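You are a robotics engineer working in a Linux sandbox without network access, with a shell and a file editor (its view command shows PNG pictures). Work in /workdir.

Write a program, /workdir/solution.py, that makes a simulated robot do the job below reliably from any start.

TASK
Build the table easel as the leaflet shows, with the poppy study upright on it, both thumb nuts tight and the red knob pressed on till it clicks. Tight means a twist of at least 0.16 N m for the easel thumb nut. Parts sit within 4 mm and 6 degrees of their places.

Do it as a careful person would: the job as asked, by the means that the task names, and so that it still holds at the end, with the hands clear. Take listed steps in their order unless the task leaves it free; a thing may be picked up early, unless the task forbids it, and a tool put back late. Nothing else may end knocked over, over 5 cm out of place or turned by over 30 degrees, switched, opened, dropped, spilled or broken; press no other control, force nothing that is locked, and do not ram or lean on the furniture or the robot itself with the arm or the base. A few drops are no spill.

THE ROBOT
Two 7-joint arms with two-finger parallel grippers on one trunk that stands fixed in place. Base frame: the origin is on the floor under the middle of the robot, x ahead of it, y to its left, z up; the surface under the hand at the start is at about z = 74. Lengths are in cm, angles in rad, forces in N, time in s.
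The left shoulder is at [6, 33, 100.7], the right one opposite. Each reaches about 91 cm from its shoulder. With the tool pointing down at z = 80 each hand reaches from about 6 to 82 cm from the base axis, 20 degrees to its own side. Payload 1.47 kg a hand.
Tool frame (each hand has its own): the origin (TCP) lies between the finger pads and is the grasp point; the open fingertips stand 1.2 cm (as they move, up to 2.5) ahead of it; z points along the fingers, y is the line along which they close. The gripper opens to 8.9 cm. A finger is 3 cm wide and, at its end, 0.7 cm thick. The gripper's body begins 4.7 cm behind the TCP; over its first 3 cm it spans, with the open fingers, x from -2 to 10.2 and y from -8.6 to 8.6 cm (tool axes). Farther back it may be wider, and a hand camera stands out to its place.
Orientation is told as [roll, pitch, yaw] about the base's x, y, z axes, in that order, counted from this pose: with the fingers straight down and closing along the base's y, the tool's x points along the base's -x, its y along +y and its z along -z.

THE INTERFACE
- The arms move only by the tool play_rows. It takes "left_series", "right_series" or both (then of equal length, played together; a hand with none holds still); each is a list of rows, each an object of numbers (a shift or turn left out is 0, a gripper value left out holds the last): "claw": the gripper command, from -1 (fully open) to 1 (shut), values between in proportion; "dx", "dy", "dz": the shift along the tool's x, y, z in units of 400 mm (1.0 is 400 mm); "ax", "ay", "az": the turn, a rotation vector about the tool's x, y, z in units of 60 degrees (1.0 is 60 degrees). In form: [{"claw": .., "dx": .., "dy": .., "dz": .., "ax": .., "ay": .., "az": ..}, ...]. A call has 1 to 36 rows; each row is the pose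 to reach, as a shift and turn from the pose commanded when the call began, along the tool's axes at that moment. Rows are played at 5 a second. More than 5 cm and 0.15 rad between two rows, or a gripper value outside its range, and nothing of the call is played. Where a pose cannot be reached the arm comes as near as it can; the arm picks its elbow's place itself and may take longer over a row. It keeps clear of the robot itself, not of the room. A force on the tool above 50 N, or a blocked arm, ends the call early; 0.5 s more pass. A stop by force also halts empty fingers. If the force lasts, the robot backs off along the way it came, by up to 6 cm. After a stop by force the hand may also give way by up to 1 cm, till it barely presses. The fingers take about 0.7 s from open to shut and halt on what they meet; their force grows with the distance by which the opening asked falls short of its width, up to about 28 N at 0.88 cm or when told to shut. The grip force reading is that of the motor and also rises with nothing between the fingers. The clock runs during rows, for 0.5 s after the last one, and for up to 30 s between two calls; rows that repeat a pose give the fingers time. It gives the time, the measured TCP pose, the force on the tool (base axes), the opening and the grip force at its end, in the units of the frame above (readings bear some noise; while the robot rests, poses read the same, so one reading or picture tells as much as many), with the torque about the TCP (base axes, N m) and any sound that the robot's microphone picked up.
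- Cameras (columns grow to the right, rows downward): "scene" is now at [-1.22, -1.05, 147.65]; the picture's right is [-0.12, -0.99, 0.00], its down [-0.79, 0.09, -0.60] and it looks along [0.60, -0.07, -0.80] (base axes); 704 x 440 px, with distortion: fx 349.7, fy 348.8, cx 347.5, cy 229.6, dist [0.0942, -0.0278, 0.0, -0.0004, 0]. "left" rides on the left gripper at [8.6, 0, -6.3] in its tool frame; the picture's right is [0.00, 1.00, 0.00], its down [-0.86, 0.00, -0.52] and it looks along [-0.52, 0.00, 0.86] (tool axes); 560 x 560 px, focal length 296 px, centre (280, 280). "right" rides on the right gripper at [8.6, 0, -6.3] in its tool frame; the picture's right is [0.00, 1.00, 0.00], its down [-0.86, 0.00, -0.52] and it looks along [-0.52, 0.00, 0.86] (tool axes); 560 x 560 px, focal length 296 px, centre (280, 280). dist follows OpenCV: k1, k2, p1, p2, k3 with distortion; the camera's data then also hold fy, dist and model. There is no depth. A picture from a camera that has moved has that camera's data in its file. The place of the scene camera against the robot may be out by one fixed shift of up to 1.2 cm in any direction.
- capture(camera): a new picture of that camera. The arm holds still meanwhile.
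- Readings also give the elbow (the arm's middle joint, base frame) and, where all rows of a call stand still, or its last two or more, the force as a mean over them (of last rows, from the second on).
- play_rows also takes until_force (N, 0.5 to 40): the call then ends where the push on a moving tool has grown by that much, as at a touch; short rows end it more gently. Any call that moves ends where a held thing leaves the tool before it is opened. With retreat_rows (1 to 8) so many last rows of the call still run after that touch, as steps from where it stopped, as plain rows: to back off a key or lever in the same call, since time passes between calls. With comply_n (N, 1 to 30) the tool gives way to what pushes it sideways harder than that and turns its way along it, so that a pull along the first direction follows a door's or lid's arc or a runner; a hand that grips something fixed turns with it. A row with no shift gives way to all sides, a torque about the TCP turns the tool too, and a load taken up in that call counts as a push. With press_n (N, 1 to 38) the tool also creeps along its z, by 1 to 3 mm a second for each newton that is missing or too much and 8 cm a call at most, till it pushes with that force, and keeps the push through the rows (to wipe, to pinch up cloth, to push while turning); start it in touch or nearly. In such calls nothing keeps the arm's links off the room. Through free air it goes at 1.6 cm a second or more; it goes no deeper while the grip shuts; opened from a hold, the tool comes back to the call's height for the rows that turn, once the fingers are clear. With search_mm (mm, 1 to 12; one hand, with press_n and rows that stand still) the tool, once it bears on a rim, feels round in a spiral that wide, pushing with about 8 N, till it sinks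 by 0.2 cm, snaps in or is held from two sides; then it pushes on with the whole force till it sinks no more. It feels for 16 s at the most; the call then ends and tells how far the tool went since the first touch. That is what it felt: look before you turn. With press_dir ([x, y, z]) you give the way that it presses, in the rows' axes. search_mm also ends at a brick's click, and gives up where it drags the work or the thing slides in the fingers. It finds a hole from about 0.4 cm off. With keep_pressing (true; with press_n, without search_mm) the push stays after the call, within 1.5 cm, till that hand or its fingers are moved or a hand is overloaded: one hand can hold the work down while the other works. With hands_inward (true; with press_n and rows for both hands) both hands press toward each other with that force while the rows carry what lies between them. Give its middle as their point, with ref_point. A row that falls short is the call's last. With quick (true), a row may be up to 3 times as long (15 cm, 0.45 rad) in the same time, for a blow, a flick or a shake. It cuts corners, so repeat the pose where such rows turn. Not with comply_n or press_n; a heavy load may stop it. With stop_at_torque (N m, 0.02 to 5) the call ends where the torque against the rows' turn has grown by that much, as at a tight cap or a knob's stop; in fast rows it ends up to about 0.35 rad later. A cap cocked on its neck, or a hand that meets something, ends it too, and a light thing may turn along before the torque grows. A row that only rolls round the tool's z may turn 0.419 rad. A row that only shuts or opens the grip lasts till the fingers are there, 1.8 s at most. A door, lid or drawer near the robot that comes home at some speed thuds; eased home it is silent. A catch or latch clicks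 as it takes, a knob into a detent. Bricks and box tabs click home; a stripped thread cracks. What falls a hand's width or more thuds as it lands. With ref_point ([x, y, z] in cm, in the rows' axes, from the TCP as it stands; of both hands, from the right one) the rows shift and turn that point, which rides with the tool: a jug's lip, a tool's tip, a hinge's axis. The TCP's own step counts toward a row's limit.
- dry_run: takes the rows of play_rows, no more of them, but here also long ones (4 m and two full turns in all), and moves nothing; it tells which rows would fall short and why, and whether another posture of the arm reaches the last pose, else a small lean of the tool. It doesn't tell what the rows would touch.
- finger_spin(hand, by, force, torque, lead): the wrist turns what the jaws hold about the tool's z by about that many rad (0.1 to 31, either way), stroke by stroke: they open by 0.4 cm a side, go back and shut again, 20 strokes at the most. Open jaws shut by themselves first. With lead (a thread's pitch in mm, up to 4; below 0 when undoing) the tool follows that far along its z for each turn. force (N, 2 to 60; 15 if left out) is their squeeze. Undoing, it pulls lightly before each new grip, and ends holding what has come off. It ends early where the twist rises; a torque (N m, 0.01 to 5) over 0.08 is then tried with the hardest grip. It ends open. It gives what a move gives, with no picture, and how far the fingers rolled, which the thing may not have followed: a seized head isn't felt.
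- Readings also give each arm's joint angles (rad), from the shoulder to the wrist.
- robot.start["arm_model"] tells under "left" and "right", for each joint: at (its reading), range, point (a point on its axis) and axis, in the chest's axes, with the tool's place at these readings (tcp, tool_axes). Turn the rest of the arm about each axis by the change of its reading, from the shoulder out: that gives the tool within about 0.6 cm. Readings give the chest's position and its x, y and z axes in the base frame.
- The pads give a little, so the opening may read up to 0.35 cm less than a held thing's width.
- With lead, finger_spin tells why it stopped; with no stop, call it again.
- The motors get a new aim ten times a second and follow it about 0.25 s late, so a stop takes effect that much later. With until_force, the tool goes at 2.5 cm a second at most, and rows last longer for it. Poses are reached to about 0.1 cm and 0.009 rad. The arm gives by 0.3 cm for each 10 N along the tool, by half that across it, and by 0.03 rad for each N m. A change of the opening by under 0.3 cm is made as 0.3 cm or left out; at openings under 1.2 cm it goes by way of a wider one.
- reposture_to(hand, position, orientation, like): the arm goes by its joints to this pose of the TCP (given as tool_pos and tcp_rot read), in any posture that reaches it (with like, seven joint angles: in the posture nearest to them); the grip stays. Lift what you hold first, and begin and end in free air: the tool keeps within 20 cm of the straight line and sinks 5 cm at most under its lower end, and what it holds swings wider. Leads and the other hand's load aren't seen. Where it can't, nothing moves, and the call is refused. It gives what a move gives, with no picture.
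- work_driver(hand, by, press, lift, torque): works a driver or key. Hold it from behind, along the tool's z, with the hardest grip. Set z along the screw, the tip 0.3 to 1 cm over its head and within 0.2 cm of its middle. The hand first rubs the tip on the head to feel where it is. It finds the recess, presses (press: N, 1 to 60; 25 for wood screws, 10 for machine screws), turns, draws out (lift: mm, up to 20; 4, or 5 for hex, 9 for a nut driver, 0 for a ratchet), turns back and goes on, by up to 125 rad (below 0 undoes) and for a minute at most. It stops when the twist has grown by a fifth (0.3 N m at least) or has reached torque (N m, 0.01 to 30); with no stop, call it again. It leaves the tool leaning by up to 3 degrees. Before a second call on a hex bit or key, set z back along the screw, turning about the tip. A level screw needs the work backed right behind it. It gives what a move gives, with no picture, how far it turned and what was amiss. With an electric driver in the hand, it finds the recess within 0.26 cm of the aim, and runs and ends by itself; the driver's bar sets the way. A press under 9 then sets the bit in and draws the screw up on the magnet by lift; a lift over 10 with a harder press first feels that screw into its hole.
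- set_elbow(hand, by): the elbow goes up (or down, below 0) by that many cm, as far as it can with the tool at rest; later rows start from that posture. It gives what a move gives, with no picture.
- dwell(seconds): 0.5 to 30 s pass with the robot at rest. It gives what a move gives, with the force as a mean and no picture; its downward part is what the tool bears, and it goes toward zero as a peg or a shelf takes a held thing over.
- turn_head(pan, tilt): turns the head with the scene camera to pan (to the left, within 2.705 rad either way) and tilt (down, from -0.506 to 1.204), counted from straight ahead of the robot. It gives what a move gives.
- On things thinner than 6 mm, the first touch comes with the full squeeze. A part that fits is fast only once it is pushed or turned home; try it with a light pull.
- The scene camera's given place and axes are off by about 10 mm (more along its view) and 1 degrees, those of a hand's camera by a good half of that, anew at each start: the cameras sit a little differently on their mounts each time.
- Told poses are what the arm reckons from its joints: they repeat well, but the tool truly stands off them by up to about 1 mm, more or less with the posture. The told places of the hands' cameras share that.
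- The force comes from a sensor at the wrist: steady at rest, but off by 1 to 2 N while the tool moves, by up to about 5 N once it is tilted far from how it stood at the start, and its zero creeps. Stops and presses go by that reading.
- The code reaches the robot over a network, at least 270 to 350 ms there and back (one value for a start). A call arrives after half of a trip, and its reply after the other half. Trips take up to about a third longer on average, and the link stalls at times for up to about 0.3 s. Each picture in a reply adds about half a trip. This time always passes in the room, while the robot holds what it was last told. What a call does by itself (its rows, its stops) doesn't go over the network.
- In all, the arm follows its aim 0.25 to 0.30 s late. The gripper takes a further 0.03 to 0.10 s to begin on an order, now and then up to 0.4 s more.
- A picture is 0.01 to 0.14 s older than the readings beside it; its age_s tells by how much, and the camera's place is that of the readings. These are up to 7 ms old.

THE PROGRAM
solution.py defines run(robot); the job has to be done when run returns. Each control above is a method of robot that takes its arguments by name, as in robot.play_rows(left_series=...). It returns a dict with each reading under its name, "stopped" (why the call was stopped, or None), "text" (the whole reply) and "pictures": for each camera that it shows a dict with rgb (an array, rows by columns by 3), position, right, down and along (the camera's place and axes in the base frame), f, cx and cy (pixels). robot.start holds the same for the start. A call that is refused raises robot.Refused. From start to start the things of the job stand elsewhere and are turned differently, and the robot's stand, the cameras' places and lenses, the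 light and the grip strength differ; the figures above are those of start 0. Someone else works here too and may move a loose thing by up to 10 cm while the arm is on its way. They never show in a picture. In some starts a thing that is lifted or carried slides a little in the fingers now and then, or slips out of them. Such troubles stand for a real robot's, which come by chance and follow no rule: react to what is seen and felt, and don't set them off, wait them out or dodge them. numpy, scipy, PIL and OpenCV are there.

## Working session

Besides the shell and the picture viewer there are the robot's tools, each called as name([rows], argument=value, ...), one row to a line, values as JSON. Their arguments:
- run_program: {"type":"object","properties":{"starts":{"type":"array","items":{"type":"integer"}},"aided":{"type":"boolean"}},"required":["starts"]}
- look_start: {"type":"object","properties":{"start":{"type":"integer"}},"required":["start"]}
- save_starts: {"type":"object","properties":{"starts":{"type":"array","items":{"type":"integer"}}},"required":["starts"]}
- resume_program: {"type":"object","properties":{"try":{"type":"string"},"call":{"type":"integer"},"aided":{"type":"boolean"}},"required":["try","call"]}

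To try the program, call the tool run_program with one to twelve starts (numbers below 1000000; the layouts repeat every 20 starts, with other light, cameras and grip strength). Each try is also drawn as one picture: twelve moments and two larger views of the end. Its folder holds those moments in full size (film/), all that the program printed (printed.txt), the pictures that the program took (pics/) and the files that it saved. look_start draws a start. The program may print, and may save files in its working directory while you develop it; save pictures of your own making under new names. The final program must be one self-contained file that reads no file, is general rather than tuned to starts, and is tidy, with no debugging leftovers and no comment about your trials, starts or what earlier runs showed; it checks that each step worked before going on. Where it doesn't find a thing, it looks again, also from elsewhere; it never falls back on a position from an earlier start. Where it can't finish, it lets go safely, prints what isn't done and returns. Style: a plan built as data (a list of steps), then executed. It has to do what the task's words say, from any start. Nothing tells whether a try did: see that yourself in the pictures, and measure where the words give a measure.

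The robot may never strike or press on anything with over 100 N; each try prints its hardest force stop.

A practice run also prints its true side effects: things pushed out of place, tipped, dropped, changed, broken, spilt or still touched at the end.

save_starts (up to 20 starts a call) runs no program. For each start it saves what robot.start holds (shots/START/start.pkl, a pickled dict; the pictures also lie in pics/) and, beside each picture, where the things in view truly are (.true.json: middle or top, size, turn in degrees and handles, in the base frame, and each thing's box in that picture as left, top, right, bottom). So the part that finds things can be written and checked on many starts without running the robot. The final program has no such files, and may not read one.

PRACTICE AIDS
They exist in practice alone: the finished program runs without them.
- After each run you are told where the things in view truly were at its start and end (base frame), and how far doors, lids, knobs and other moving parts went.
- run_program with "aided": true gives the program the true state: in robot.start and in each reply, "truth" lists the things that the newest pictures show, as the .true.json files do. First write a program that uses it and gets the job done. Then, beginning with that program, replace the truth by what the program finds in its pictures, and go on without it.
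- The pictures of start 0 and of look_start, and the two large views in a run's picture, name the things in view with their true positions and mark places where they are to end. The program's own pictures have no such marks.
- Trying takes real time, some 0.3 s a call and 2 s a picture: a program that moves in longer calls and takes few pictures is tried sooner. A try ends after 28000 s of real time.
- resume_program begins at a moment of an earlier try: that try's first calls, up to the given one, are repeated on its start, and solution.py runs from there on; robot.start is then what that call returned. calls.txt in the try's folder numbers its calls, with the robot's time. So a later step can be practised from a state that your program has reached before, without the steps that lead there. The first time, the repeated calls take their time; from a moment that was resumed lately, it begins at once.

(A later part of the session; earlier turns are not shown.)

View /workdir/v/m1.png

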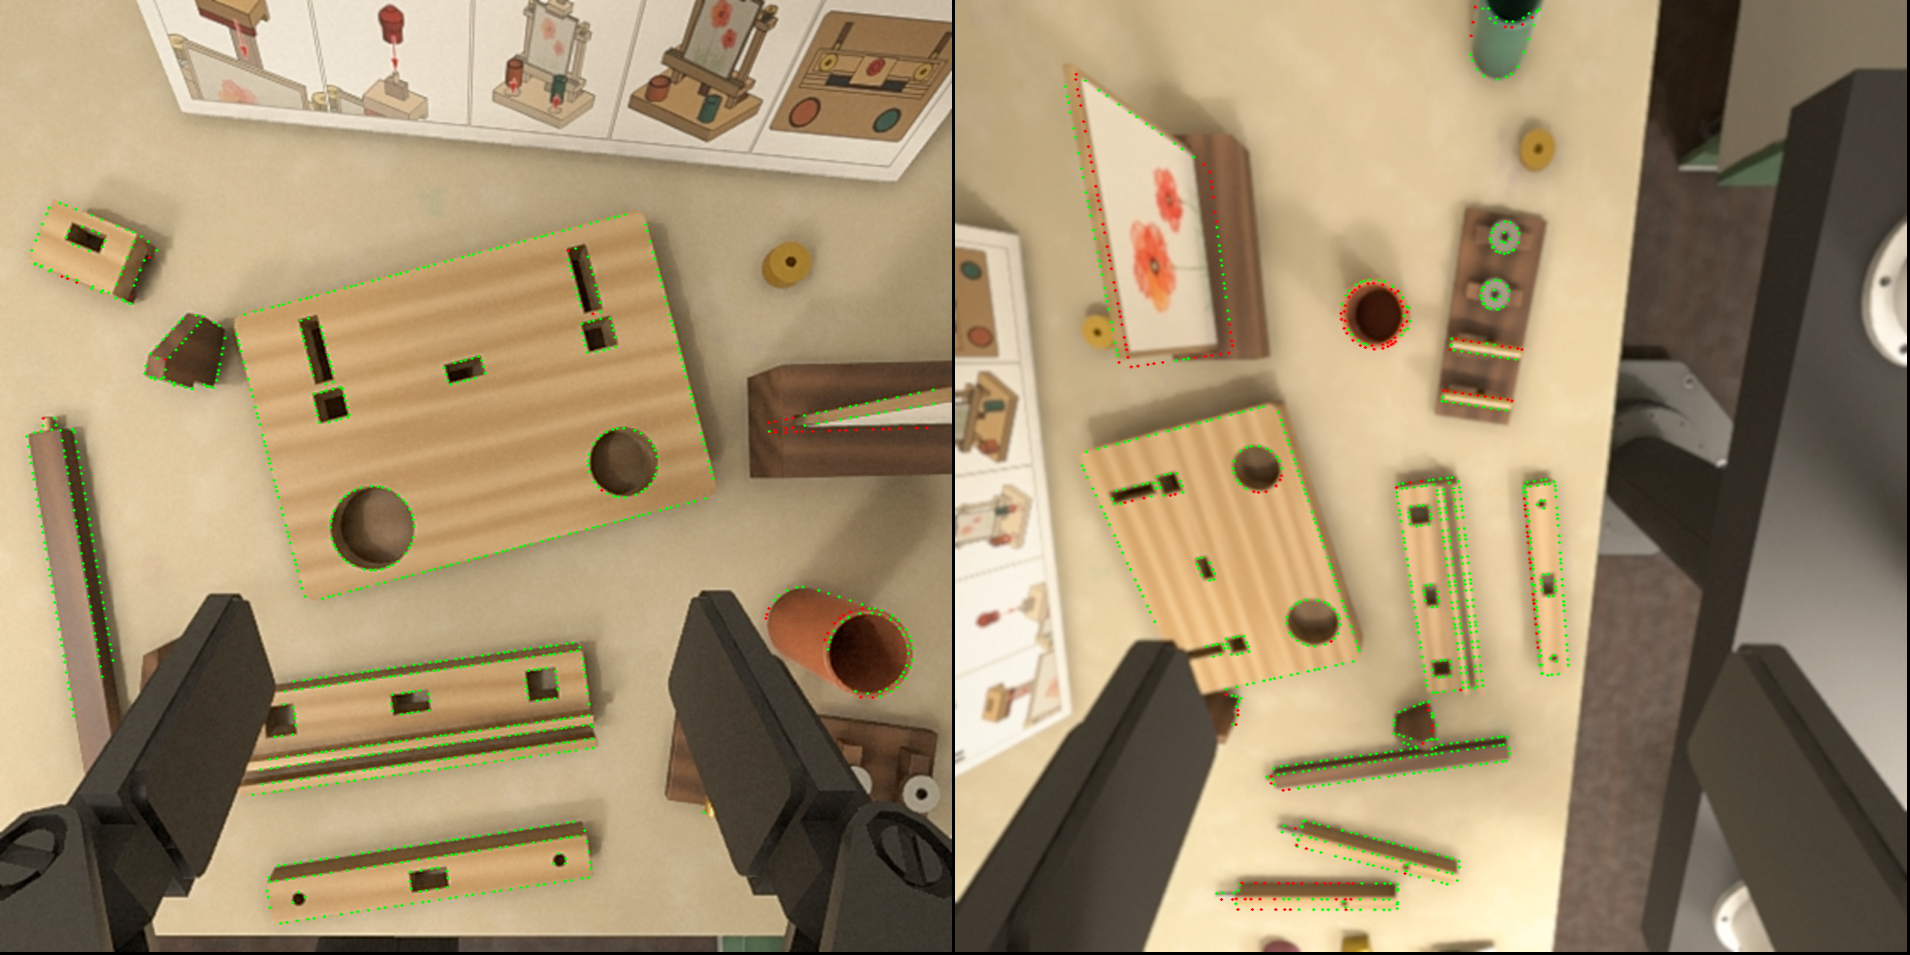

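```bash
cd /workdir; cat > d2.py <<'E'
from d1 import *
cal=pickle.load(open('cal006.pkl','rb'))
def tints(view):
    logs=np.log(cv2.GaussianBlur(view.rgb.astype(np.float32),(0,0),0.8)+8)
    tint=cv2.transform(logs,np.float32([[1/3,1/3,1/3],[1,-1,0],[0,1,-1]]))
    small=tint[4::8,4::8]
    v,u=np.mgrid[4:view.size[1]:8,4:view.size[0]:8]
    T=view.T
    rays=np.dstack([(u-view.centre[0])/view.f,(v-view.centre[1])/view.f,np.ones(u.shape)])@T[:3,:3].T
    ground=T[:3,3]+rays*(T[2,3]-TABLE)/np.maximum(-rays[...,2:],1e-3)
    inner=(abs(ground[...,0]-60)<25)&(abs(ground[...,1]+8)<48)
    inner&=(small[...,0]>np.percentile(small[inner][:,0],60)-0.5)&(small[...,2]>0.12)
    s=small[inner][::3]
    d=(s[:,None]-s)/(0.25,0.02,0.03)
    table=s[np.exp(-(d**2).sum(2)/2).sum(1).argmax()]
    for width in (12,7,4):
        w=np.exp(-(((small-table)/(0.25,0.025,0.05))**2).sum(2)/2)[...,None].astype('f4')
        table=(cv2.GaussianBlur(w*small,(0,0),width)+0.01*table)/(cv2.GaussianBlur(w,(0,0),width)[...,None]+0.01)
    return tint-cv2.resize(np.float32(table),tuple(view.size)),ground
if __name__=='__main__':
  ims=[];data={}
  for s in STARTS:
    M={k:Guess(T) for k,T in cal[s][0].items()}; V,_,_=views_of(f'runs/006_start{s}',M); things=cal[s][1]
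    allb=Boxes.join(SHAPES[n].core.at(T) for n,T in things)
    for i,v in enumerate(V):
        t,g=tints(v)
        if i==3 and s in(0,2,8,6) or i==6 and s in (1,3,9,14): ims.append(np.clip(np.dstack([128+t[...,0]*100,128+t[...,2]*300,128+t[...,1]*400]),0,255).astype('u1'))
        rng=np.random.default_rng(0)
        def take(key,P):
            px,dep=v.project(P); ok=v.contains(px)&~(v.hand.grown(.3)+allb).hide(P,v.T[:3,3]); px=np.round(px[ok]).astype(int)
            data.setdefault(key,[]).append(t[px[:,1],px[:,0]])
        for n,T in things:
            r=rng.uniform(-1,1,(20,3))
            P={'base':r*(10,1,0)+(0,-1,2.8),'upright':r*(.45,0,4)+(0,-.8,12),'mast':r*(.6,0,10)+(0,-.5,12),'rail':r*(2,.8,0)+(4,0,1.2),'ledge':r*(2,1,0)+(4,1,1.4),
               'pin':r*(.1,2,0)+(0,0,.4),'clamp':r*(2,.3,0)+(0,-1,1.8),'brace':r*(.2,.3,0)+(0,-1.5,4.8)}.get(n)
            if n in('pot','beaker'): P=r*(.5,.5,1.5)+(0,0,3); px,_=v.project(moved(T,P)); ok=v.contains(px)&~v.hand.grown(.3).hide(moved(T,P),v.T[:3,3]); px=np.round(px[ok]).astype(int); data.setdefault(n,[]).append(t[px[:,1],px[:,0]]); continue
            if P is not None: take(n,moved(T,P))
            if n=='washer': take('tray',moved(T,r*(.3,2,0)+(-1.7,0,-.9)))
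        b=[T for n,T in things if n=='base'][0]
        P=rng.uniform((44,-55,74),(b[0,3]+10,33,74),(300,3)); far=Boxes(P,[np.eye(3)]*300,np.full((300,3),.1)).clearance(allb,5)>3
        take('table',P[far])
  for k,d in data.items():
    d=np.vstack(d); print(k,len(d),np.percentile(d,[2,10,50,90,98],axis=0).T.round(2).tolist())
  tile(ims,'v/m.png',2300)
E
python3 d2.py
```

```text
base 1753 [[-0.37, -0.21, -0.09, 0.03, 0.1], [0.1, 0.11, 0.14, 0.17, 0.18], [0.11, 0.13, 0.17, 0.21, 0.23]]
upright 2140 [[-0.22, -0.18, -0.07, 0.02, 0.06], [0.07, 0.09, 0.12, 0.14, 0.16], [0.08, 0.1, 0.13, 0.17, 0.19]]
brace 3196 [[-0.72, -0.67, -0.59, -0.42, -0.32], [0.12, 0.17, 0.23, 0.25, 0.26], [-0.06, -0.01, 0.08, 0.12, 0.13]]
pin 3231 [[-0.67, -0.56, -0.32, 0.04, 0.17], [-0.01, 0.04, 0.14, 0.18, 0.2], [0.03, 0.17, 0.53, 0.69, 0.79]]
tray 2777 [[-1.33, -1.18, -0.95, -0.76, -0.34], [-0.01, 0.15, 0.21, 0.25, 0.27], [-0.11, -0.03, 0.06, 0.16, 0.43]]
ledge 1716 [[-0.3, -0.22, -0.12, -0.03, 0.01], [0.11, 0.12, 0.14, 0.17, 0.18], [0.09, 0.11, 0.14, 0.19, 0.21]]
mast 1456 [[-0.81, -0.76, -0.63, -0.45, -0.35], [0.09, 0.12, 0.19, 0.23, 0.25], [-0.08, -0.06, 0.02, 0.07, 0.1]]
rail 1247 [[-0.26, -0.22, -0.13, -0.03, 0.01], [0.1, 0.11, 0.14, 0.17, 0.18], [0.08, 0.1, 0.15, 0.21, 0.23]]
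clamp 990 [[-0.16, -0.13, -0.07, -0.03, -0.0], [0.07, 0.1, 0.12, 0.14, 0.15], [0.1, 0.12, 0.14, 0.17, 0.18]]
pot 1001 [[-2.5, -2.33, -1.94, -0.44, -0.21], [0.38, 0.48, 0.61, 0.75, 0.85], [-0.19, -0.1, 0.11, 0.3, 0.4]]
beaker 946 [[-2.73, -2.55, -0.85, -0.55, -0.46], [-0.68, -0.53, -0.44, -0.28, -0.21], [-0.18, -0.11, -0.04, 0.02, 0.08]]
table 6641 [[-0.37, -0.06, 0.01, 0.05, 0.08], [-0.01, -0.01, 0.0, 0.01, 0.06], [-0.03, -0.02, 0.0, 0.01, 0.04]]
```

View /workdir/v/m.png

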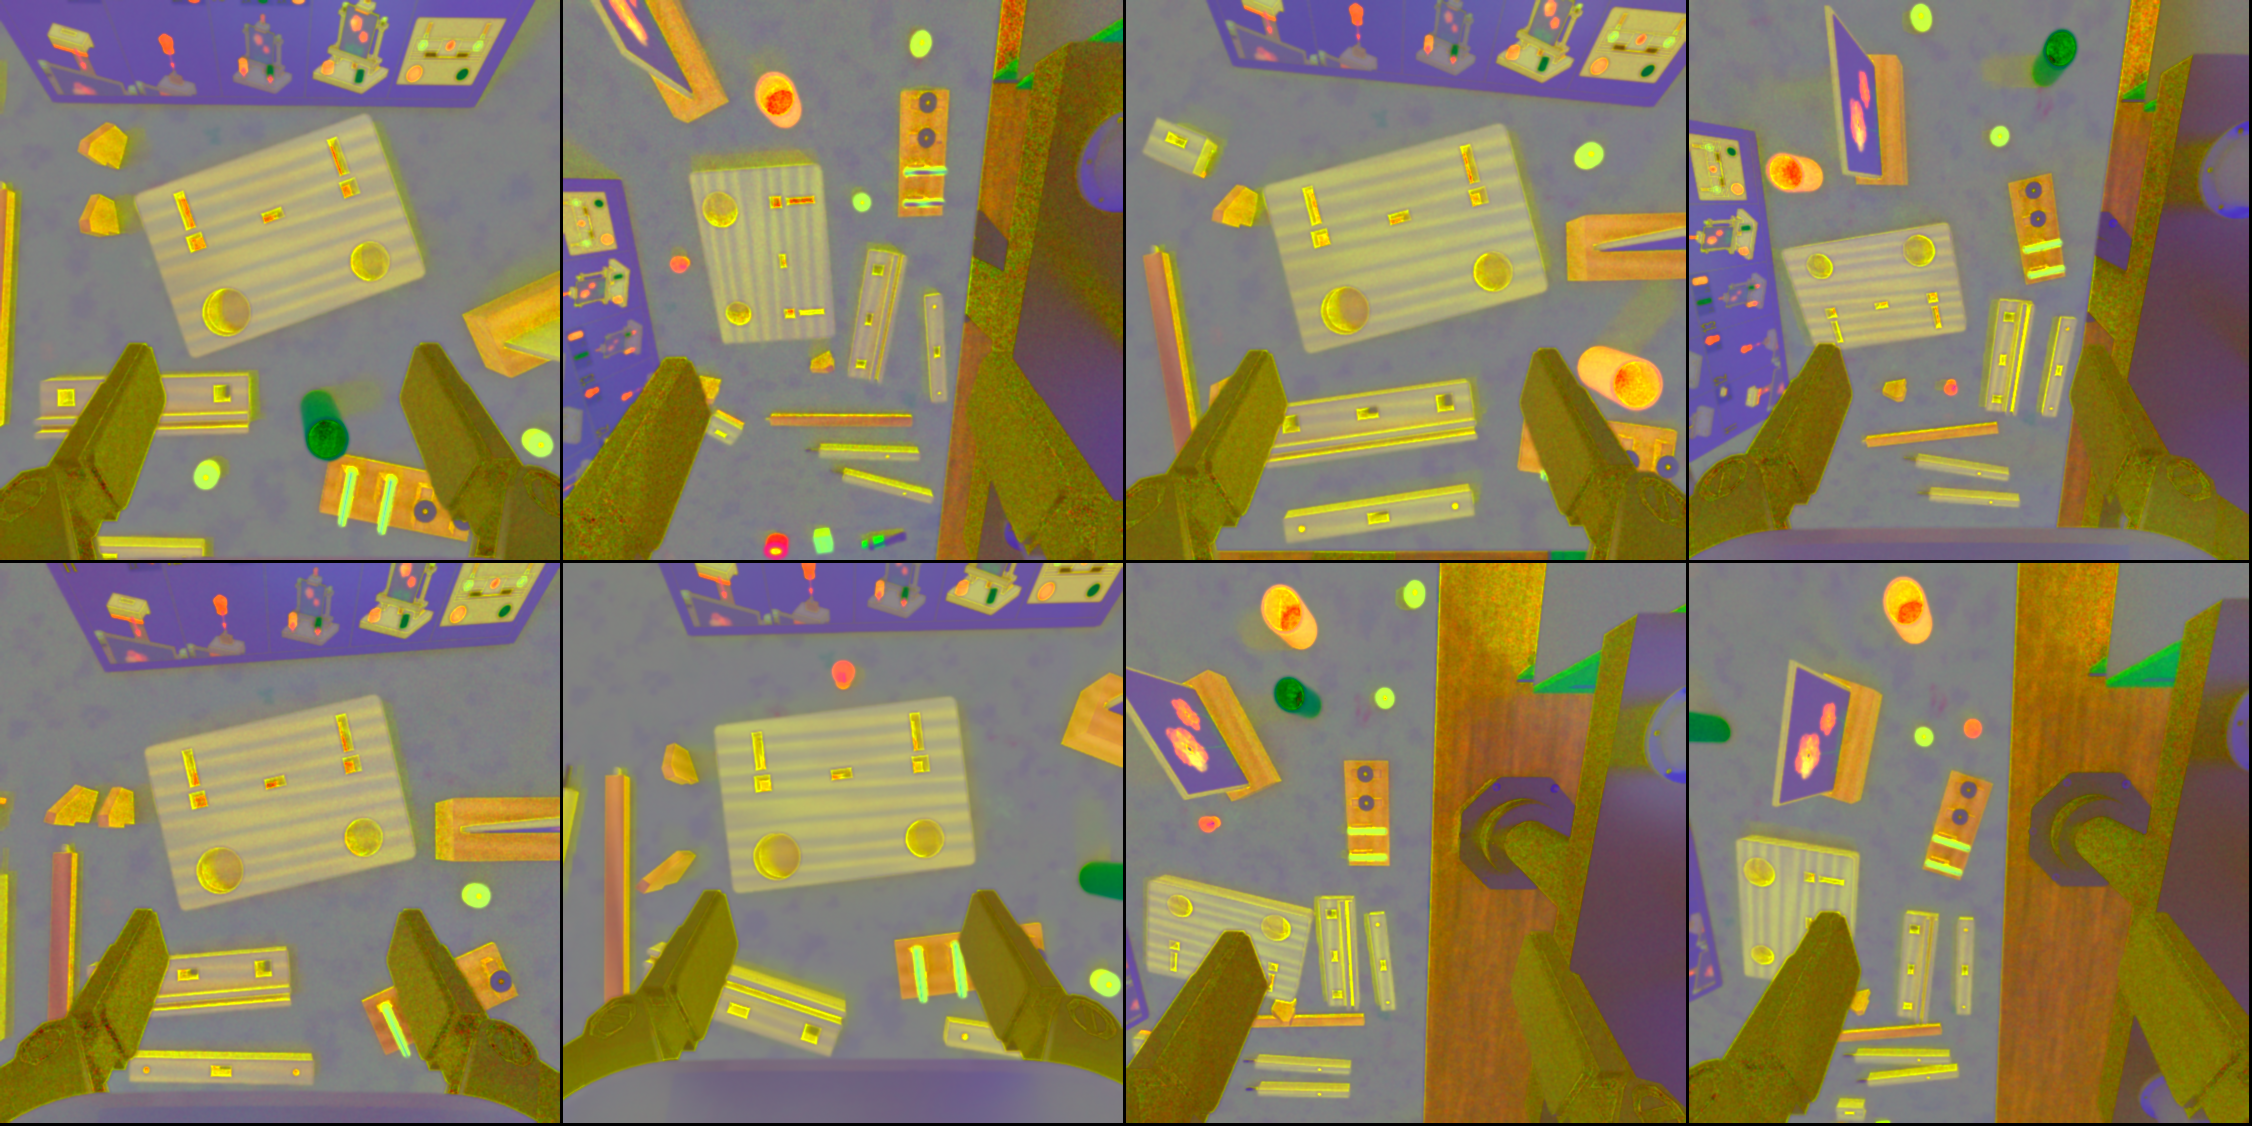

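```bash
cd /workdir; python3 - <<'E'
s=open('src/d_vision.py').read()
old=s[s.index('class View:'):s.index('    def strength(self')]
new='''class View:
    """One picture, with the chain of poses that leads to its camera."""
    MIX = np.float32([[0.33, 0.45, 0.22], [1.3, -1.3, 0.0], [0.45, 0.45, -0.9]])

    def __init__(self, picture, chain, robot):
        self.rgb = np.asarray(picture["rgb"])[..., :3]
        self.chain, self.robot = chain, robot
        self.f = float(picture["f"])
        self.centre = np.array([picture["cx"], picture["cy"]], float) - 0.5
        self.size = np.array(self.rgb.shape[1::-1])
        mixed = cv2.transform(self.rgb.astype(np.float32), self.MIX)
        smooth = cv2.GaussianBlur(mixed, (0, 0), 0.6)
        smooth[..., 1:] = cv2.GaussianBlur(mixed[..., 1:], (0, 0), 1.0)
        light = cv2.blur(smooth[..., 0], (21, 21))[..., None] + 40
        self.slopes = [cv2.Scharr(smooth, cv2.CV_32F, *d) / (32 * light) for d in ((1, 0), (0, 1))]

    @property
    def T(self):
        return resolve(self.chain)[0]

    def project(self, points):
        local = moved(inv(self.T), points)
        depth = np.maximum(local[..., 2:], 1e-3)
        return self.f * local[..., :2] / depth + self.centre, depth[..., 0]

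    def contains(self, pixels, border=4):
        return ((pixels > border) & (pixels < self.size - 1 - border)).all(-1)

    def clear_of(self, boxes):
        """A mask of the pixels that none of the boxes covers."""
        mask = np.ones(self.rgb.shape[:2], np.uint8)
        for corners in moved(inv(self.T), boxes.corners()):
            a, b = corners[corners[:, 2] > 1, None], corners[corners[:, 2] <= 1]
            if len(a):
                cuts = a + (b - a) * (1 - a[..., 2:]) / (b - a)[..., 2:]
                points = np.vstack([a[:, 0], cuts.reshape(-1, 3)])
                pixels = self.f * points[:, :2] / points[:, 2:] + self.centre
                cv2.fillConvexPoly(mask, cv2.convexHull(np.int32(pixels.round())), 0)
        return mask

    @functools.cached_property
    def tint(self):
        """Log brightness, red over green and green over blue, against the table nearby."""
        logs = np.log(cv2.GaussianBlur(self.rgb.astype(np.float32), (0, 0), 0.8) + 8)
        tint = cv2.transform(logs, np.float32([[1 / 3] * 3, [1, -1, 0], [0, 1, -1]]))
        coarse = tint[4::8, 4::8]
        top = 1 - self.clear_of(Boxes.of(((40, -56, TABLE - 1), (86, 40, TABLE))))
        sample = coarse[(top * self.clear_of(self.robot))[4::8, 4::8] & (coarse[..., 2] > 0.12) > 0]
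        sample = sample[::1 + len(sample) // 600] if len(sample) else coarse[::3, ::3].reshape(-1, 3)
        kin = np.exp(-(((sample[:, None] - sample) / (0.25, 0.02, 0.03)) ** 2).sum(2) / 2)
        table = sample[kin.sum(1).argmax()]
        for width in (12, 7, 4):
            like = np.exp(-(((coarse - table) / (0.25, 0.025, 0.05)) ** 2).sum(2) / 2)
            table = ((cv2.GaussianBlur(like[..., None] * coarse, (0, 0), width) + 0.01 * table)
                     / (cv2.GaussianBlur(like, (0, 0), width)[..., None] + 0.01))
        return tint - cv2.resize(np.float32(table), tuple(self.size))

    def shows(self, colour):
        return cv2.inRange(self.tint, *COLOURS[colour]) // 255

'''
s=s.replace(old,new)
s=s.replace('''class Guess:
''','''COLOURS = dict(    # lower and upper bounds on View.tint
    table=((-0.9, -0.06, -0.09), (0.5, 0.065, 0.11)),
    beech=((-0.45, 0.06, 0.05), (0.5, 0.3, 0.32)),
    walnut=((-2.0, 0.08, -0.15), (-0.28, 0.38, 0.22)),
    brass=((-1.5, -0.15, 0.36), (1.0, 0.4, 3.0)),
    red=((-2.0, 0.45, -1.0), (1.0, 3.0, 0.03)),
    clay=((-3.0, 0.38, -0.05), (1.0, 1.2, 0.5)),
    green=((-3.0, -3.0, -0.3), (0.0, -0.16, 0.2)),
    white=((-0.9, -0.15, -1.0), (1.0, 0.1, -0.12)))


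class Guess:
''')
s=s.replace('''def search(sightings, guess):
    """Moves a guess to where the edges agree best, anywhere within its uncertainty."""
    root = np.linalg.cholesky(guess.cov + 1e-12 * np.eye(6))
''','''def search(sightings, guess, cov):
    """Moves a guess to where the edges agree best, anywhere within the covariance."""
    root = np.linalg.cholesky(cov + 1e-12 * np.eye(6))
''')
s=s.replace('''    """Adjusts the free guesses so that the edges meet; the rough ones are searched for first."""''','''    """Adjusts the free guesses so that the edges meet. Each (guess, covariance) in rough is
    searched for first."""''')
s=s.replace('''    for guess, which in rough:
        search(which, guess)
        for s in sightings:
            if any(link is guess for link in s.chain + s.view.chain):
                s.select()
''','''    for guess, cov in rough:
        touched = [s for s in sightings if any(link is guess for link in s.chain + s.view.chain)]
        if search(touched, guess, cov):
            for s in touched:
                s.select()
''')
s=s.replace('''    if not parts:
        return
''','''    if not parts:
        return False
''').replace('''    if swing < 0.8:
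        return
''','''    if swing < 0.8:
        return False
''').replace('''    guess.T = guess.T @ from_twist(root @ best[0])
''','''    guess.T = guess.T @ from_twist(root @ best[0])
    return True
''')
open('src/d_vision.py','w').write(s)
s=open('src/a_math.py').read()
s=s.replace('import itertools\n','import functools\nimport itertools\n')
open('src/a_math.py','w').write(s)
s=open('src/f_parts.py').read()
s=s[:s.index('SHAPES = dict(')]
s+='''def leaflet_shape():
    slope = turn(X, -0.52)
    shape = Shape().line((-21, 0, 0), (21, 0, 0), -Y, -Y)
    for x in (-21, 21):
        shape.line((x, 0, 0), moved(slope, (x, 0, 20)), Z - Y, Z - Y)
    shape.hull = Boxes.of(((-21, 0, 0), (21, 12, 31))).at(slope)
    shape.core = shape.hull.grown(-0.4)
    return shape


def resting(shape, *turns):
    """The shape turned in each of these ways and set down on z = 0, about the origin."""
    rests = []
    for T in turns:
        corners = shape.hull.at(T).corners().reshape(-1, 3)
        middle = (corners.min(0) + corners.max(0)) / 2
        rests.append(shift(-middle[0], -middle[1], -corners[:, 2].min()) @ T)
    return rests


@dataclass
class Kind:
    """A sort of thing: its look, the ways in which it lies, and its turns that change nothing."""
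    name: str
    shape: Shape
    colour: str
    lies: tuple = (np.eye(4),)
    turns: tuple = (np.eye(4),)
    axis: np.ndarray = None

    def __post_init__(self):
        self.rests = resting(self.shape, *self.lies)


SAME = np.eye(4)
HALF_TURN = (SAME, turn(Z, PI))
ON_BACK, ON_SIDE, OVER = turn(X, -PI / 2), turn(Y, PI / 2), turn(Y, PI)

KINDS = {kind.name: kind for kind in (
    Kind("base", base_shape(), "beech"),
    Kind("leaflet", leaflet_shape(), "white"),
    Kind("tray", tray_shape(), "walnut"),
    Kind("stand", Shape().block((-7.2, -3, 0), (7.2, 3, 3.2)), "walnut", turns=HALF_TURN),
    Kind("study", Shape().block((-6.2, -0.25, 0), (6.2, 0.25, 13.8)), "white", (ON_BACK,)),
    Kind("ledge", ledge_shape(), "beech", (SAME, OVER, ON_BACK, inv(ON_BACK))),
    Kind("rail", rail_shape(), "beech", (SAME, ON_BACK), HALF_TURN),
    Kind("upright", upright_shape(), "beech", (ON_BACK, ON_SIDE @ ON_BACK), HALF_TURN),
    Kind("mast", Shape().block((-1, -0.5, 0), (1, 0.5, 23.6))
         .rod(0.3, 23.6, 24.4, ends=(False, True)), "walnut", (ON_BACK,), HALF_TURN),
    Kind("clamp", clamp_shape(), "beech", (SAME, OVER)),
    Kind("brace", brace_shape(), "walnut", (SAME, ON_SIDE, inv(ON_SIDE))),
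    Kind("pot", cup_shape(2.2, 5.0, 1.98), "clay", axis=Z),
    Kind("beaker", cup_shape(1.8, 6.2, 1.55), "green", axis=Z),
    Kind("knob", knob_shape(), "red", axis=Z),
    Kind("nut", disc_shape(1.18, 1.2, 0.32), "brass", axis=Z),
    Kind("washer", disc_shape(1.0, 0.3, 0.34), "white", axis=Z),
    Kind("pin", Shape().rod(0.4, -2.6, 2.6, axis=Y), "brass", turns=HALF_TURN, axis=Y))}


'''
open('src/f_parts.py','w').write(s)
E
cat > src/g_scene.py <<'E'
# ---------------------------------------------------------------------------- the scene

class Chart:
    """Pictures laid onto a level plane over the table: rows along x, columns along y."""
    CELL, ORIGIN, SIZE = 0.3, np.array([12.0, -78.0]), (340, 430)

    def __init__(self, views, colour, height, known):
        to_world = np.array([[0, self.CELL, self.ORIGIN[0]], [self.CELL, 0, self.ORIGIN[1]],
                             [0, 0, TABLE + height], [0, 0, 1]])
        total = np.zeros(self.SIZE + (2,), np.float32)
        for view in views:
            clear = view.clear_of(view.robot + known)
            lens = np.array([[view.f, 0, view.centre[0]], [0, view.f, view.centre[1]], [0, 0, 1]])
            total += cv2.warpPerspective(
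                np.float32(np.dstack([view.shows(colour) * clear, clear])),
                lens @ inv(view.T)[:3] @ to_world, self.SIZE[::-1],
                flags=cv2.INTER_LINEAR | cv2.WARP_INVERSE_MAP)
        self.seen = total[..., 1] > 0.5
        self.share = total[..., 0] / (total[..., 1] + 0.2)

    @classmethod
    def cells(cls, points):
        return np.int32(np.round((np.asarray(points)[..., :2] - cls.ORIGIN) / cls.CELL))

    @classmethod
    def stamp(cls, boxes, reach):
        """The boxes' footprint, in a square of cells about the origin."""
        mask = np.zeros((2 * reach + 1,) * 2, np.uint8)
        for corners in boxes.corners():
            points = np.int32(np.round((corners[:, 1::-1] / cls.CELL + reach) * 8))
            cv2.fillConvexPoly(mask, cv2.convexHull(points), 1, shift=3)
        return mask

    def matches(self, boxes, turn_of_symmetry, allowed, count):
        """The likeliest poses of a footprint that has this colour inside and another round it."""
        radius = np.linalg.norm(boxes.corners()[..., :2], axis=2).max()
        yaws = np.arange(0, turn_of_symmetry, max(min(0.9 / radius, 0.26), 0.08))
        scores = []
        for yaw in yaws:
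            inside = self.stamp(boxes.at(turn(Z, yaw)), int(radius / self.CELL) + 6)
            rim = (cv2.dilate(inside, np.ones((9, 9))) - cv2.dilate(inside, np.ones((3, 3))))
            scores.append(cv2.filter2D(self.share, -1, np.float32(inside / inside.sum()
                                                                  - rim / rim.sum())))
        best, which = np.max(scores, 0) * allowed, np.argmax(scores, 0)
        found = []
        while len(found) < count and best.max() > max([0.2] + [0.6 * f[1] for f in found]):
            cell = np.unravel_index(best.argmax(), best.shape)
            x, y = self.ORIGIN + self.CELL * np.array(cell)
            found.append((shift(x, y, TABLE) @ turn(Z, yaws[which[cell]]), best[cell]))
            cv2.circle(best, (int(cell[1]), int(cell[0])), 8, 0, -1)
        return found


class Thing:
    """One thing. Its guess is its pose on its carrier: a hand, another thing or the room."""

    def __init__(self, kind):
        self.kind, self.shape = kind, kind.shape
        self.guess, self.carrier = None, None

    @property
    def chain(self):
        return (self.carrier.chain if self.carrier else []) + [self.guess]

    @property
    def T(self):
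        return resolve(self.chain)[0]

    def set(self, T, carrier=None):
        self.carrier = carrier
        self.guess = Guess(inv(resolve(carrier.chain)[0]) @ T if carrier else T)


class Scene:
    """What is known about the table and the things on it."""
    STOCK = ("base", "leaflet", "stand", "study", "tray", "pin", "pin", "washer", "washer", "ledge",
             "rail", "upright", "upright", "mast", "clamp", "brace", "brace", "pot", "beaker",
             "knob", "nut", "nut")
    RIDERS = dict(stand=[("study", shift(0, 0, 0.6))],
                  tray=[("pin", shift(-5.7, 0, 2)), ("pin", shift(-1.9, 0, 2)),
                        ("washer", shift(1.9, 0, 1.5)), ("washer", shift(5.7, 0, 1.5))])

    def __init__(self):
        self.things = [Thing(KINDS[name]) for name in self.STOCK]
        self.base = self.things[0]
        self.top = np.ones(Chart.SIZE, bool)
        self.bare = np.zeros(Chart.SIZE, bool)
        self.near_edge = 15.0

    def every(self, name):
        return [t for t in self.things if t.kind.name == name]

    def known(self, without=()):
        return [t for t in self.things if t.guess and t not in without]

    def boxes(self, without=(), which="hull"):
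        return Boxes.join(getattr(t.shape, which).at(t.T) for t in self.known(without))

    def sightings(self, thing, views):
        cores = self.boxes([thing], "core")
        return [Sighting(view, thing.shape, thing.chain, view.robot + cores) for view in views]

    def chart_table(self, views):
        """Finds the table top and the room on it that nothing unknown takes up."""
        chart = Chart(views, "table", 0, self.boxes().grown(0.5))
        bare = chart.share > 0.35
        rows = np.flatnonzero(bare.sum(1) > 0.5 * chart.seen.sum(1) + 20)
        self.near_edge = Chart.ORIGIN[0] + Chart.CELL * rows[0]
        depth = slice(rows[0], rows[0] + int(70 / Chart.CELL))
        columns = np.flatnonzero(bare[depth].sum(0) > 0.4 * chart.seen[depth].sum(0) + 10)
        self.top = np.zeros(Chart.SIZE, bool)
        self.top[depth, columns[0]:columns[-1] + 1] = True
        self.bare = self.top & ndimage.binary_closing(bare | ~chart.seen, iterations=2)

    def candidates(self, kind, rest, views):
        """Rough poses of a kind of thing, each with its likeness, where no known thing is."""
        boxes = kind.shape.hull.at(rest)
        height = (boxes.middle + boxes.extent())[:, 2].max()
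        if kind.name == "leaflet":
            strip = Boxes.of(((-21, 0, 0), (21, 3, 1)), ((-21, 3, 0), (-15, 6, 1)))
            chart = Chart(views, kind.colour, 0, Boxes())
            x, y = np.indices(Chart.SIZE) * Chart.CELL + Chart.ORIGIN[:, None, None]
            behind = (abs(x - self.base.T[0, 3] - 16) < 12) & (abs(y - self.base.T[1, 3]) < 20)
            return [(T @ turn(Z, -PI / 2 - 0.3), 1.0) for T, _ in chart.matches(
                strip.at(turn(Z, -PI / 2 - 0.3)), 0.61, behind, 1)]
        chart = Chart(views, kind.colour, 0.6 * height, self.boxes().grown(0.3))
        if kind.axis is not None and abs(rest[2, :3] @ kind.axis) > 0.9:
            return [(T @ rest, like) for T, like in chart.matches(boxes, 0.01, self.top, 3)]
        spins = 2 if boxes.extent()[:, :2].max() > 2.4 else 8
        return [(T @ turn(Z, 2 * PI * k / spins) @ rest, like)
                for T, like in chart.matches(boxes, PI, self.top, 3) for k in range(spins)]

    def find(self, thing, views, rests=1):
        """Looks for a thing all over the table, lying in the first so many of its ways."""
        kind, best = thing.kind, (0.95, None)
        thing.guess, thing.carrier = None, None
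        cores = self.boxes(which="core")
        riders = [(KINDS[name].shape, [offset]) for name, offset in self.RIDERS.get(kind.name, [])]
        for rest in kind.rests[:rests]:
            for T, likeness in self.candidates(kind, rest, views):
                size = kind.shape.hull.at(T).extent()[:, :2].max()
                guess = Guess(T).doubt((0.6, 0.6, 0.02), (0.002, 0.002, min(0.7 / size, 0.2)), SAME[:3, :3])
                seen = [Sighting(view, shape, [guess] + offset, view.robot + cores)
                        for view in views for shape, offset in [(kind.shape, [])] + riders]
                fit(seen, [guess], [(guess, guess.cov)])
                score = support(seen) + 0.6 * likeness
                LOG(kind.name, T[:2, 3], round(np.degrees(yaw_of(T))), likeness, support(seen))
                best = max(best, (score, guess), key=lambda pair: pair[0])
        thing.guess = best[1]
        return thing.guess is not None

    def seat_riders(self, carrier, views):
        """Puts the things that stand on the tray or the stand at their places on it."""
        for name, offset in self.RIDERS.get(carrier.kind.name, []):
            rider = next(t for t in self.every(name) if not t.guess)
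            rider.set(carrier.T @ offset)
            if name == "study":
                rider.set(max((rider.T @ T for T in HALF_TURN),
                              key=lambda T: self.whiteness(T, views)))

    @staticmethod
    def whiteness(T, views):
        """How much of the face that the study would turn to the front is white paper."""
        points = moved(T, [(x, -0.25, z) for x in np.arange(-5, 6) for z in np.arange(4, 13)])
        white = count = 0
        for view in views:
            pixels, _ = view.project(points)
            keep = view.contains(pixels) & ~view.robot.hide(points, view.T[:3, 3])
            if moved(inv(T), view.T[:3, 3])[1] < -3:
                columns, rows = np.int32(pixels[keep].round()).T
                white, count = white + view.shows("white")[rows, columns].sum(), count + keep.sum()
        return (white + 3) / (count + 10)

    def calibrate(self, views):
        """Finds the base and, from its several views, how the cameras sit on the hands."""
        mounts = list({view.chain[-1]: None for view in views})
        start, best = [(m.T, m.cov) for m in mounts], (0.6, None, None)
        wide = Guess(cm=(0.8, 0.8, 0.9), rad=0.015).cov
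        for T, _ in self.candidates(self.base.kind, SAME, views)[:2]:
            for mount, (M, cov) in zip(mounts, start):
                mount.T, mount.cov = M, cov
            self.base.guess = Guess(T, (1, 1, 0.02), (0.001, 0.001, 0.06))
            seen = [s for s in self.sightings(self.base, views) if len(s) > 40]
            slack = [Guess(cm=0.06, rad=0.002) for _ in seen]
            for s, guess in zip(seen, slack):
                s.chain = s.chain + [guess]
            wide = Guess(cm=(0.9, 0.9, 0.9), rad=(0.012, 0.012, 0.04)).cov
            fit(seen, [self.base.guess] + mounts + slack, [(guess, wide) for guess in slack])
            LOG("base", support(seen), [round(support([s]), 2) for s in seen])
            best = max(best, (support(seen), self.base.guess, [m.T for m in mounts]),
                       key=lambda entry: entry[0])
        _, self.base.guess, fitted = best
        for k, mount in enumerate(mounts):
            mount.T, mount.cov = (fitted[k], start[k][1] / 9) if fitted else start[k]
        return fitted is not None

    def refine(self, views):
        """Adjusts the cameras and the larger wooden things to each other."""
        things = [t for t in self.known() if t.kind.colour in ("beech", "walnut")]
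        for thing in things:
            thing.guess.doubt((0.2, 0.2, 0.01), (0.001, 0.001, 0.02), SAME[:3, :3])
        links = {link: None for view in views for link in view.chain if isinstance(link, Guess)}
        fit([s for t in things for s in self.sightings(t, views)],
            [t.guess for t in things] + list(links), reaches=(2.5, 1.8))

    def take_stock(self, views):
        """Looks for every thing whose place is not known."""
        for thing in self.things:
            if not thing.guess and self.find(thing, views):
                self.seat_riders(thing, views)


E
cat > d3.py <<'E'
from dev import *
VERB=[False]
def LOG(*a):
    if VERB[0]: print('   ',*[np.round(x,2) if isinstance(x,(float,np.ndarray,np.floating)) else x for x in a])
exec(source('abcdefg'))
STARTS=[0,1,2,3,4,5,6,7,8,9,14,16]
NAME={'easel base':'base','easel upright':'upright','easel brace':'brace','shelf pin':'pin','steel washer':'washer','easel ledge':'ledge','easel mast':'mast','easel cross rail':'rail','poppy study board':'study','top clamp':'clamp','small water pot':'pot','brush beaker':'beaker'}
def truth_pose(t):
    n=NAME[t['name']]; x,y,z=t['centre']; T=shift(x,y,t['foot_top_z'][0])@turn(Z,np.radians(t['yaw']))
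    if n=='upright': T=T@shift(0,-9.85,.8)@turn(X,-PI/2)
    if n=='mast': T=T@shift(0,-12.2,.5)@turn(X,-PI/2)
    if n=='pin': T=T@shift(0,0,.4)
    return n,T
def views_of(d,mounts):
    L=log(d); V=[]
    for e in L:
        if e[1]=='capture':
            p=picture(d,e); C=pose(p['position'],Rotation.from_matrix(np.column_stack([p[k] for k in('right','down','along')])).as_matrix())
            v=View(p,[C,Guess(cm=.05,rad=.002),mounts[e[2]['camera']]],hand_boxes(8.9)[:-3].grown(.12).at(C@inv(CAMERA))); v.side=e[2]['camera']; V.append(v)
    allt={}
    for e in L:
        if isinstance(e[3],dict):
            for t in e[3].get('truth',[]) or []:
                if t['name'] in NAME: allt[(t['name'],tuple(t['centre']))]=t
    return V,list(allt.values()),L
def survey(s):
    M={k:Guess(cm=(.45,.45,.9),rad=.01) for k in('left','right')}
    V,tr,L=views_of(f'runs/006_start{s}',M)
    t0=time.time(); sc=Scene(); ok=sc.calibrate(V); t1=time.time()
    sc.chart_table(V); sc.take_stock(V); t2=time.time(); sc.refine(V); sc.chart_table(V)
    return sc,V,tr,M,(t1-t0,t2-t1,time.time()-t2)
if __name__=='__main__':
  VERB[0]=len(sys.argv)>1
  for s in [int(a) for a in sys.argv[1:]] or STARTS:
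    sc,V,tr,M,tm=survey(s); bad=[]
    for n,T in map(truth_pose,tr):
        k=KINDS[n]; e=[(np.linalg.norm(T[:3,3]-t.T[:3,3]),0 if k.axis is Z else min(gap(T@u,t.T)[1] for u in k.turns)) for t in sc.every(n) if t.guess]
        e=min(e) if e else (99,99)
        if e[0]>.25 or e[1]>.05: bad.append((n,np.round(e,2).tolist()))
    print(s,np.round(tm,1),round(sc.near_edge,1),'missing',[t.kind.name for t in sc.things if not t.guess],'bad',bad)
    pickle.dump(({k:m.T for k,m in M.items()},[(t.kind.name,t.T) for t in sc.known()],sc.bare,sc.top,sc.near_edge),open(f'v/scene{s}.pkl','wb'))
E
python3 d3.py 0
```

```text
    base 0.62 [0.44, 0.7, 0.6, 0.61, 0.57, 0.67, 0.67, 0.63, 0.61, 0.66]
    base 0.99 [0.93, 0.99, 0.99, 1.0, 0.91, 0.99, 0.99, 1.0, 0.99, 1.0]
    leaflet [ 81.6 -11.7] -89 1.0 0.56
    stand [ 60.6 -36.3] 112 0.67 0.72
    stand [ 60.6 -36.3] -68 0.67 0.7
    stand [ 42.6 -21.9] 79 0.56 0.31
    stand [ 42.6 -21.9] -101 0.56 0.31
    stand [ 59.7 -33.9] 112 0.56 0.5
    stand [ 59.7 -33.9] -68 0.56 0.51
    tray [ 42.3 -22.2] 77 0.65 0.51
    tray [ 42.3 -22.2] -103 0.65 0.65
    tray [ 42.  -24.9] 77 0.5 0.46
    tray [ 42.  -24.9] -103 0.5 0.46
    tray [ 42.9 -19.8] 77 0.49 0.39
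    tray [ 42.9 -19.8] -103 0.49 0.45
    ledge [51.6  2.7] 90 0.67 0.51
    ledge [51.6  2.7] -90 0.67 0.93
    ledge [51.6  0. ] 90 0.55 0.42
    ledge [51.6  0. ] -90 0.55 0.75
    ledge [51.6  5.7] 90 0.54 0.39
    ledge [51.6  5.7] -90 0.54 0.66
    rail [36.9  6.3] 89 0.76 0.85
    rail [36.9  6.3] -91 0.76 0.86
    rail [36.6  3.9] 89 0.64 0.63
    rail [36.6  3.9] -91 0.64 0.64
    rail [36.9  9. ] 89 0.63 0.66
    rail [36.9  9. ] -91 0.63 0.67
    upright [68.52 24.66] 99 0.69 0.73
    upright [49.08 21.54] -81 0.69 0.65
    upright [55.18 34.8 ] 110 0.66 0.78
    upright [36.62 28.2 ] -70 0.66 0.71
    upright [70.92 24.96] 99 0.63 0.69
    upright [51.48 21.84] -81 0.63 0.85
    upright [55.18 34.8 ] 110 0.66 0.78
    upright [36.62 28.2 ] -70 0.66 0.71
    upright [57.58 35.7 ] 110 0.58 0.75
    upright [39.02 29.1 ] -70 0.58 0.91
    upright [52.78 33.9 ] 110 0.56 0.66
    upright [34.22 27.3 ] -70 0.56 0.62
    mast [72.78 17.08] 87 0.85 0.86
    mast [48.42 18.32] -93 0.85 0.89
    mast [70.38 17.38] 87 0.75 0.74
    mast [46.02 18.62] -93 0.75 0.75
    mast [75.48 17.08] 87 0.73 0.76
    mast [51.12 18.32] -93 0.73 0.77
    clamp [83.1 20.7] 0 0.73 0.8
    clamp [83.1 20.7] 180 0.73 0.87
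    brace [69.24  6.58] 104 0.67 0.43
    brace [69.27  6.55] 149 0.67 0.23
    brace [69.32  6.54] -166 0.67 0.35
    brace [69.35  6.57] -121 0.67 0.4
    brace [69.36  6.62] -76 0.67 0.79
    brace [69.33  6.65] -31 0.67 0.32
    brace [69.28  6.66] 14 0.67 0.34
    brace [69.25  6.63] 59 0.67 0.33
    brace [76.14  6.02] 74 0.6 0.46
    brace [76.15  5.97] 119 0.6 0.3
    brace [76.18  5.94] 164 0.6 0.37
    brace [76.23  5.95] -151 0.6 0.4
    brace [76.26  5.98] -106 0.6 0.78
    brace [76.25  6.03] -61 0.6 0.31
    brace [76.22  6.06] -16 0.6 0.28
    brace [76.17  6.05] 29 0.6 0.34
    brace [76.14  6.02] 74 0.6 0.46
    brace [76.15  5.97] 119 0.6 0.3
    brace [76.18  5.94] 164 0.6 0.37
    brace [76.23  5.95] -151 0.6 0.4
    brace [76.26  5.98] -106 0.6 0.78
    brace [76.25  6.03] -61 0.6 0.31
    brace [76.22  6.06] -16 0.6 0.28
    brace [76.17  6.05] 29 0.6 0.34
    pot [ 61.5 -51.9] 0 0.57 0.7
    pot [ 60.9 -49.5] 0 0.46 0.72
    pot [ 62.1 -54.3] 0 0.41 0.31
    beaker [ 51.  -14.1] 0 0.67 0.71
    knob [44.1 10.5] 0 0.43 0.87
    nut [57.  45.9] 0 0.65 0.66
    nut [ 48. -36.] 0 0.65 0.77
    nut [57.3 43.2] 0 0.64 0.48
    nut [57.  45.9] 0 0.65 0.66
    nut [57.3 43.2] 0 0.64 0.48
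    nut [44.7 -3.3] 0 0.58 0.76
0 [0.8 6.4 0.3] 34.8 missing [] bad [('study', [0.29, 3.13]), ('pot', [0.26, 0.0])]
```

```bash
cd /workdir; python3 - <<'E'
s=open('src/g_scene.py').read()
s=s.replace('''        scores = []
        for yaw in yaws:
            inside = self.stamp(boxes.at(turn(Z, yaw)), int(radius / self.CELL) + 6)
''','''        scores, stamps = [], [self.stamp(boxes.at(turn(Z, yaw)), int(radius / self.CELL) + 6)
                              for yaw in yaws]
        for inside in stamps:
''')
s=s.replace('''            cv2.circle(best, (int(cell[1]), int(cell[0])), 8, 0, -1)
''','''            taken = np.argwhere(ndimage.binary_dilation(stamps[which[cell]], iterations=4))
            taken = np.clip(taken + cell - len(stamps[0]) // 2, 0, np.array(self.SIZE) - 1)
            best[tuple(taken.T)] = 0
''')
s=s.replace('''                size = kind.shape.hull.at(T).extent()[:, :2].max()
                guess = Guess(T).doubt((0.6, 0.6, 0.02), (0.002, 0.002, min(0.7 / size, 0.2)), SAME[:3, :3])
''','''                size = kind.shape.hull.at(rest).extent().max(0)
                guess = Guess(T).doubt((0.4 + 0.06 * size[0], 0.4 + 0.06 * size[1], 0.02),
                                       (0.002, 0.002, min(0.5 / size[:2].max(), 0.2)),
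                                       (T @ inv(rest))[:3, :3])
''')
open('src/g_scene.py','w').write(s)
E
python3 d3.py
cat > d4.py <<'E'
from d3 import *
D=[]
for s in STARTS:
    M,th,_,_,_=pickle.load(open(f'v/scene{s}.pkl','rb')); V,_,_=views_of(f'runs/006_start{s}',{k:Guess(T) for k,T in M.items()}); D.append((V,th))
def score(name,shape,off=np.eye(4)):
    tot=n=0
    for V,th in D:
        for k,(m,T) in enumerate(th):
            if m!=name: continue
            others=Boxes.join(KINDS[a].shape.core.at(b) for j,(a,b) in enumerate(th) if j!=k)
            g=Guess(T).doubt((.3,.3,.001),(.001,.001,.02),np.eye(3)); S=[Sighting(v,shape,[g,off],v.robot+others) for v in V]; S=[x for x in S if len(x)]
            fit(S,[g],reaches=(3,2))
            tot+=sum((np.minimum(x.trust/.4,1)*np.exp(-x.miss**2/.5)).sum() for x in S); n+=sum(len(x) for x in S)
    return tot/n
def tune(name,f,p,steps):
    p=list(p); best=score(name,f(*p)); print(name,'start',round(best,3))
    for scale in(1,.5):
      for i,st in enumerate(steps):
        for d in(st*scale,-st*scale):
            while 1:
                q=list(p); q[i]+=d; sc=score(name,f(*q))
                if sc<=best: break
                best,p=sc,q
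    print(name,np.round(p,3),round(best,3),flush=True)
def leaf(w,lean,z):
    slope=turn(X,-lean); sh=Shape().line((-w,0,z),(w,0,z),-Y,-Y)
    for x in(-w,w): sh.line((x,0,z),moved(slope,(x,0,20))+(0,0,z),Z-Y,Z-Y)
    return sh
if __name__=='__main__':
  tune('pot',cup_shape,(2.2,5,1.98),(.06,.1,.06))
  tune('beaker',cup_shape,(1.8,6.2,1.55),(.06,.1,.06))
  tune('nut',disc_shape,(1.18,1.2,.32),(.04,.08,.04))
  tune('stand',lambda a,b,h:Shape().block((-a,-b,0),(a,b,h)),(7.2,3,3.2),(.12,.12,.2))
  tune('study',lambda a,h:Shape().block((-a,-.25,0),(a,.25,h)),(6.2,13.8),(.1,.1))
  tune('leaflet',leaf,(21,.52,0),(.4,.05,.2))
E
python3 d4.py
```

```text
0 [0.8 5.4 0.3] 34.8 missing [] bad [('study', [0.29, 3.13]), ('pot', [0.27, 0.0])]
1 [1.  5.6 0.4] 24.9 missing [] bad [('upright', [17.14, 3.14]), ('upright', [13.64, 2.86]), ('study', [0.33, 0.0]), ('beaker', [0.33, 0.0])]
2 [0.9 5.9 0.4] 29.7 missing [] bad [('upright', [7.26, 0.33]), ('mast', [23.59, 3.14]), ('study', [0.42, 0.01])]
3 [0.7 5.4 0.3] 24.6 missing [] bad [('upright', [17.13, 3.14]), ('upright', [15.42, 3.05]), ('study', [0.32, 0.01])]
4 [0.7 5.2 0.3] 39.6 missing [] bad [('study', [0.28, 3.14])]
5 [0.6 4.8 0.3] 19.8 missing [] bad [('upright', [8.21, 0.47])]
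6 [0.7 5.1 0.4] 29.7 missing [] bad [('upright', [5.01, 0.04]), ('study', [0.34, 3.14])]
7 [0.8 5.3 0.3] 29.7 missing [] bad [('upright', [12.86, 0.55]), ('study', [0.28, 0.01])]
8 [0.7 5.4 0.3] 29.7 missing [] bad [('upright', [9.91, 0.21]), ('study', [0.27, 0.01])]
9 [0.7 6.3 0.3] 39.9 missing [] bad []
14 [0.6 4.6 0.3] 39.9 missing [] bad []
16 [0.7 5.2 0.4] 34.8 missing [] bad [('upright', [0.28, 0.0]), ('study', [0.22, 3.14])]
pot start 0.471
pot [2.17 4.95 1.92] 0.567
beaker start 0.487
beaker [1.74 6.25 1.52] 0.581
nut start 0.529
nut [1.14 1.36 0.28] 0.611
stand start 0.61
stand [7.32 3.   3.3 ] 0.638
study start 0.548
study [ 6.2 13.8] 0.548
leaflet start 0.472
leaflet [21.     0.495  0.5  ] 0.735
```

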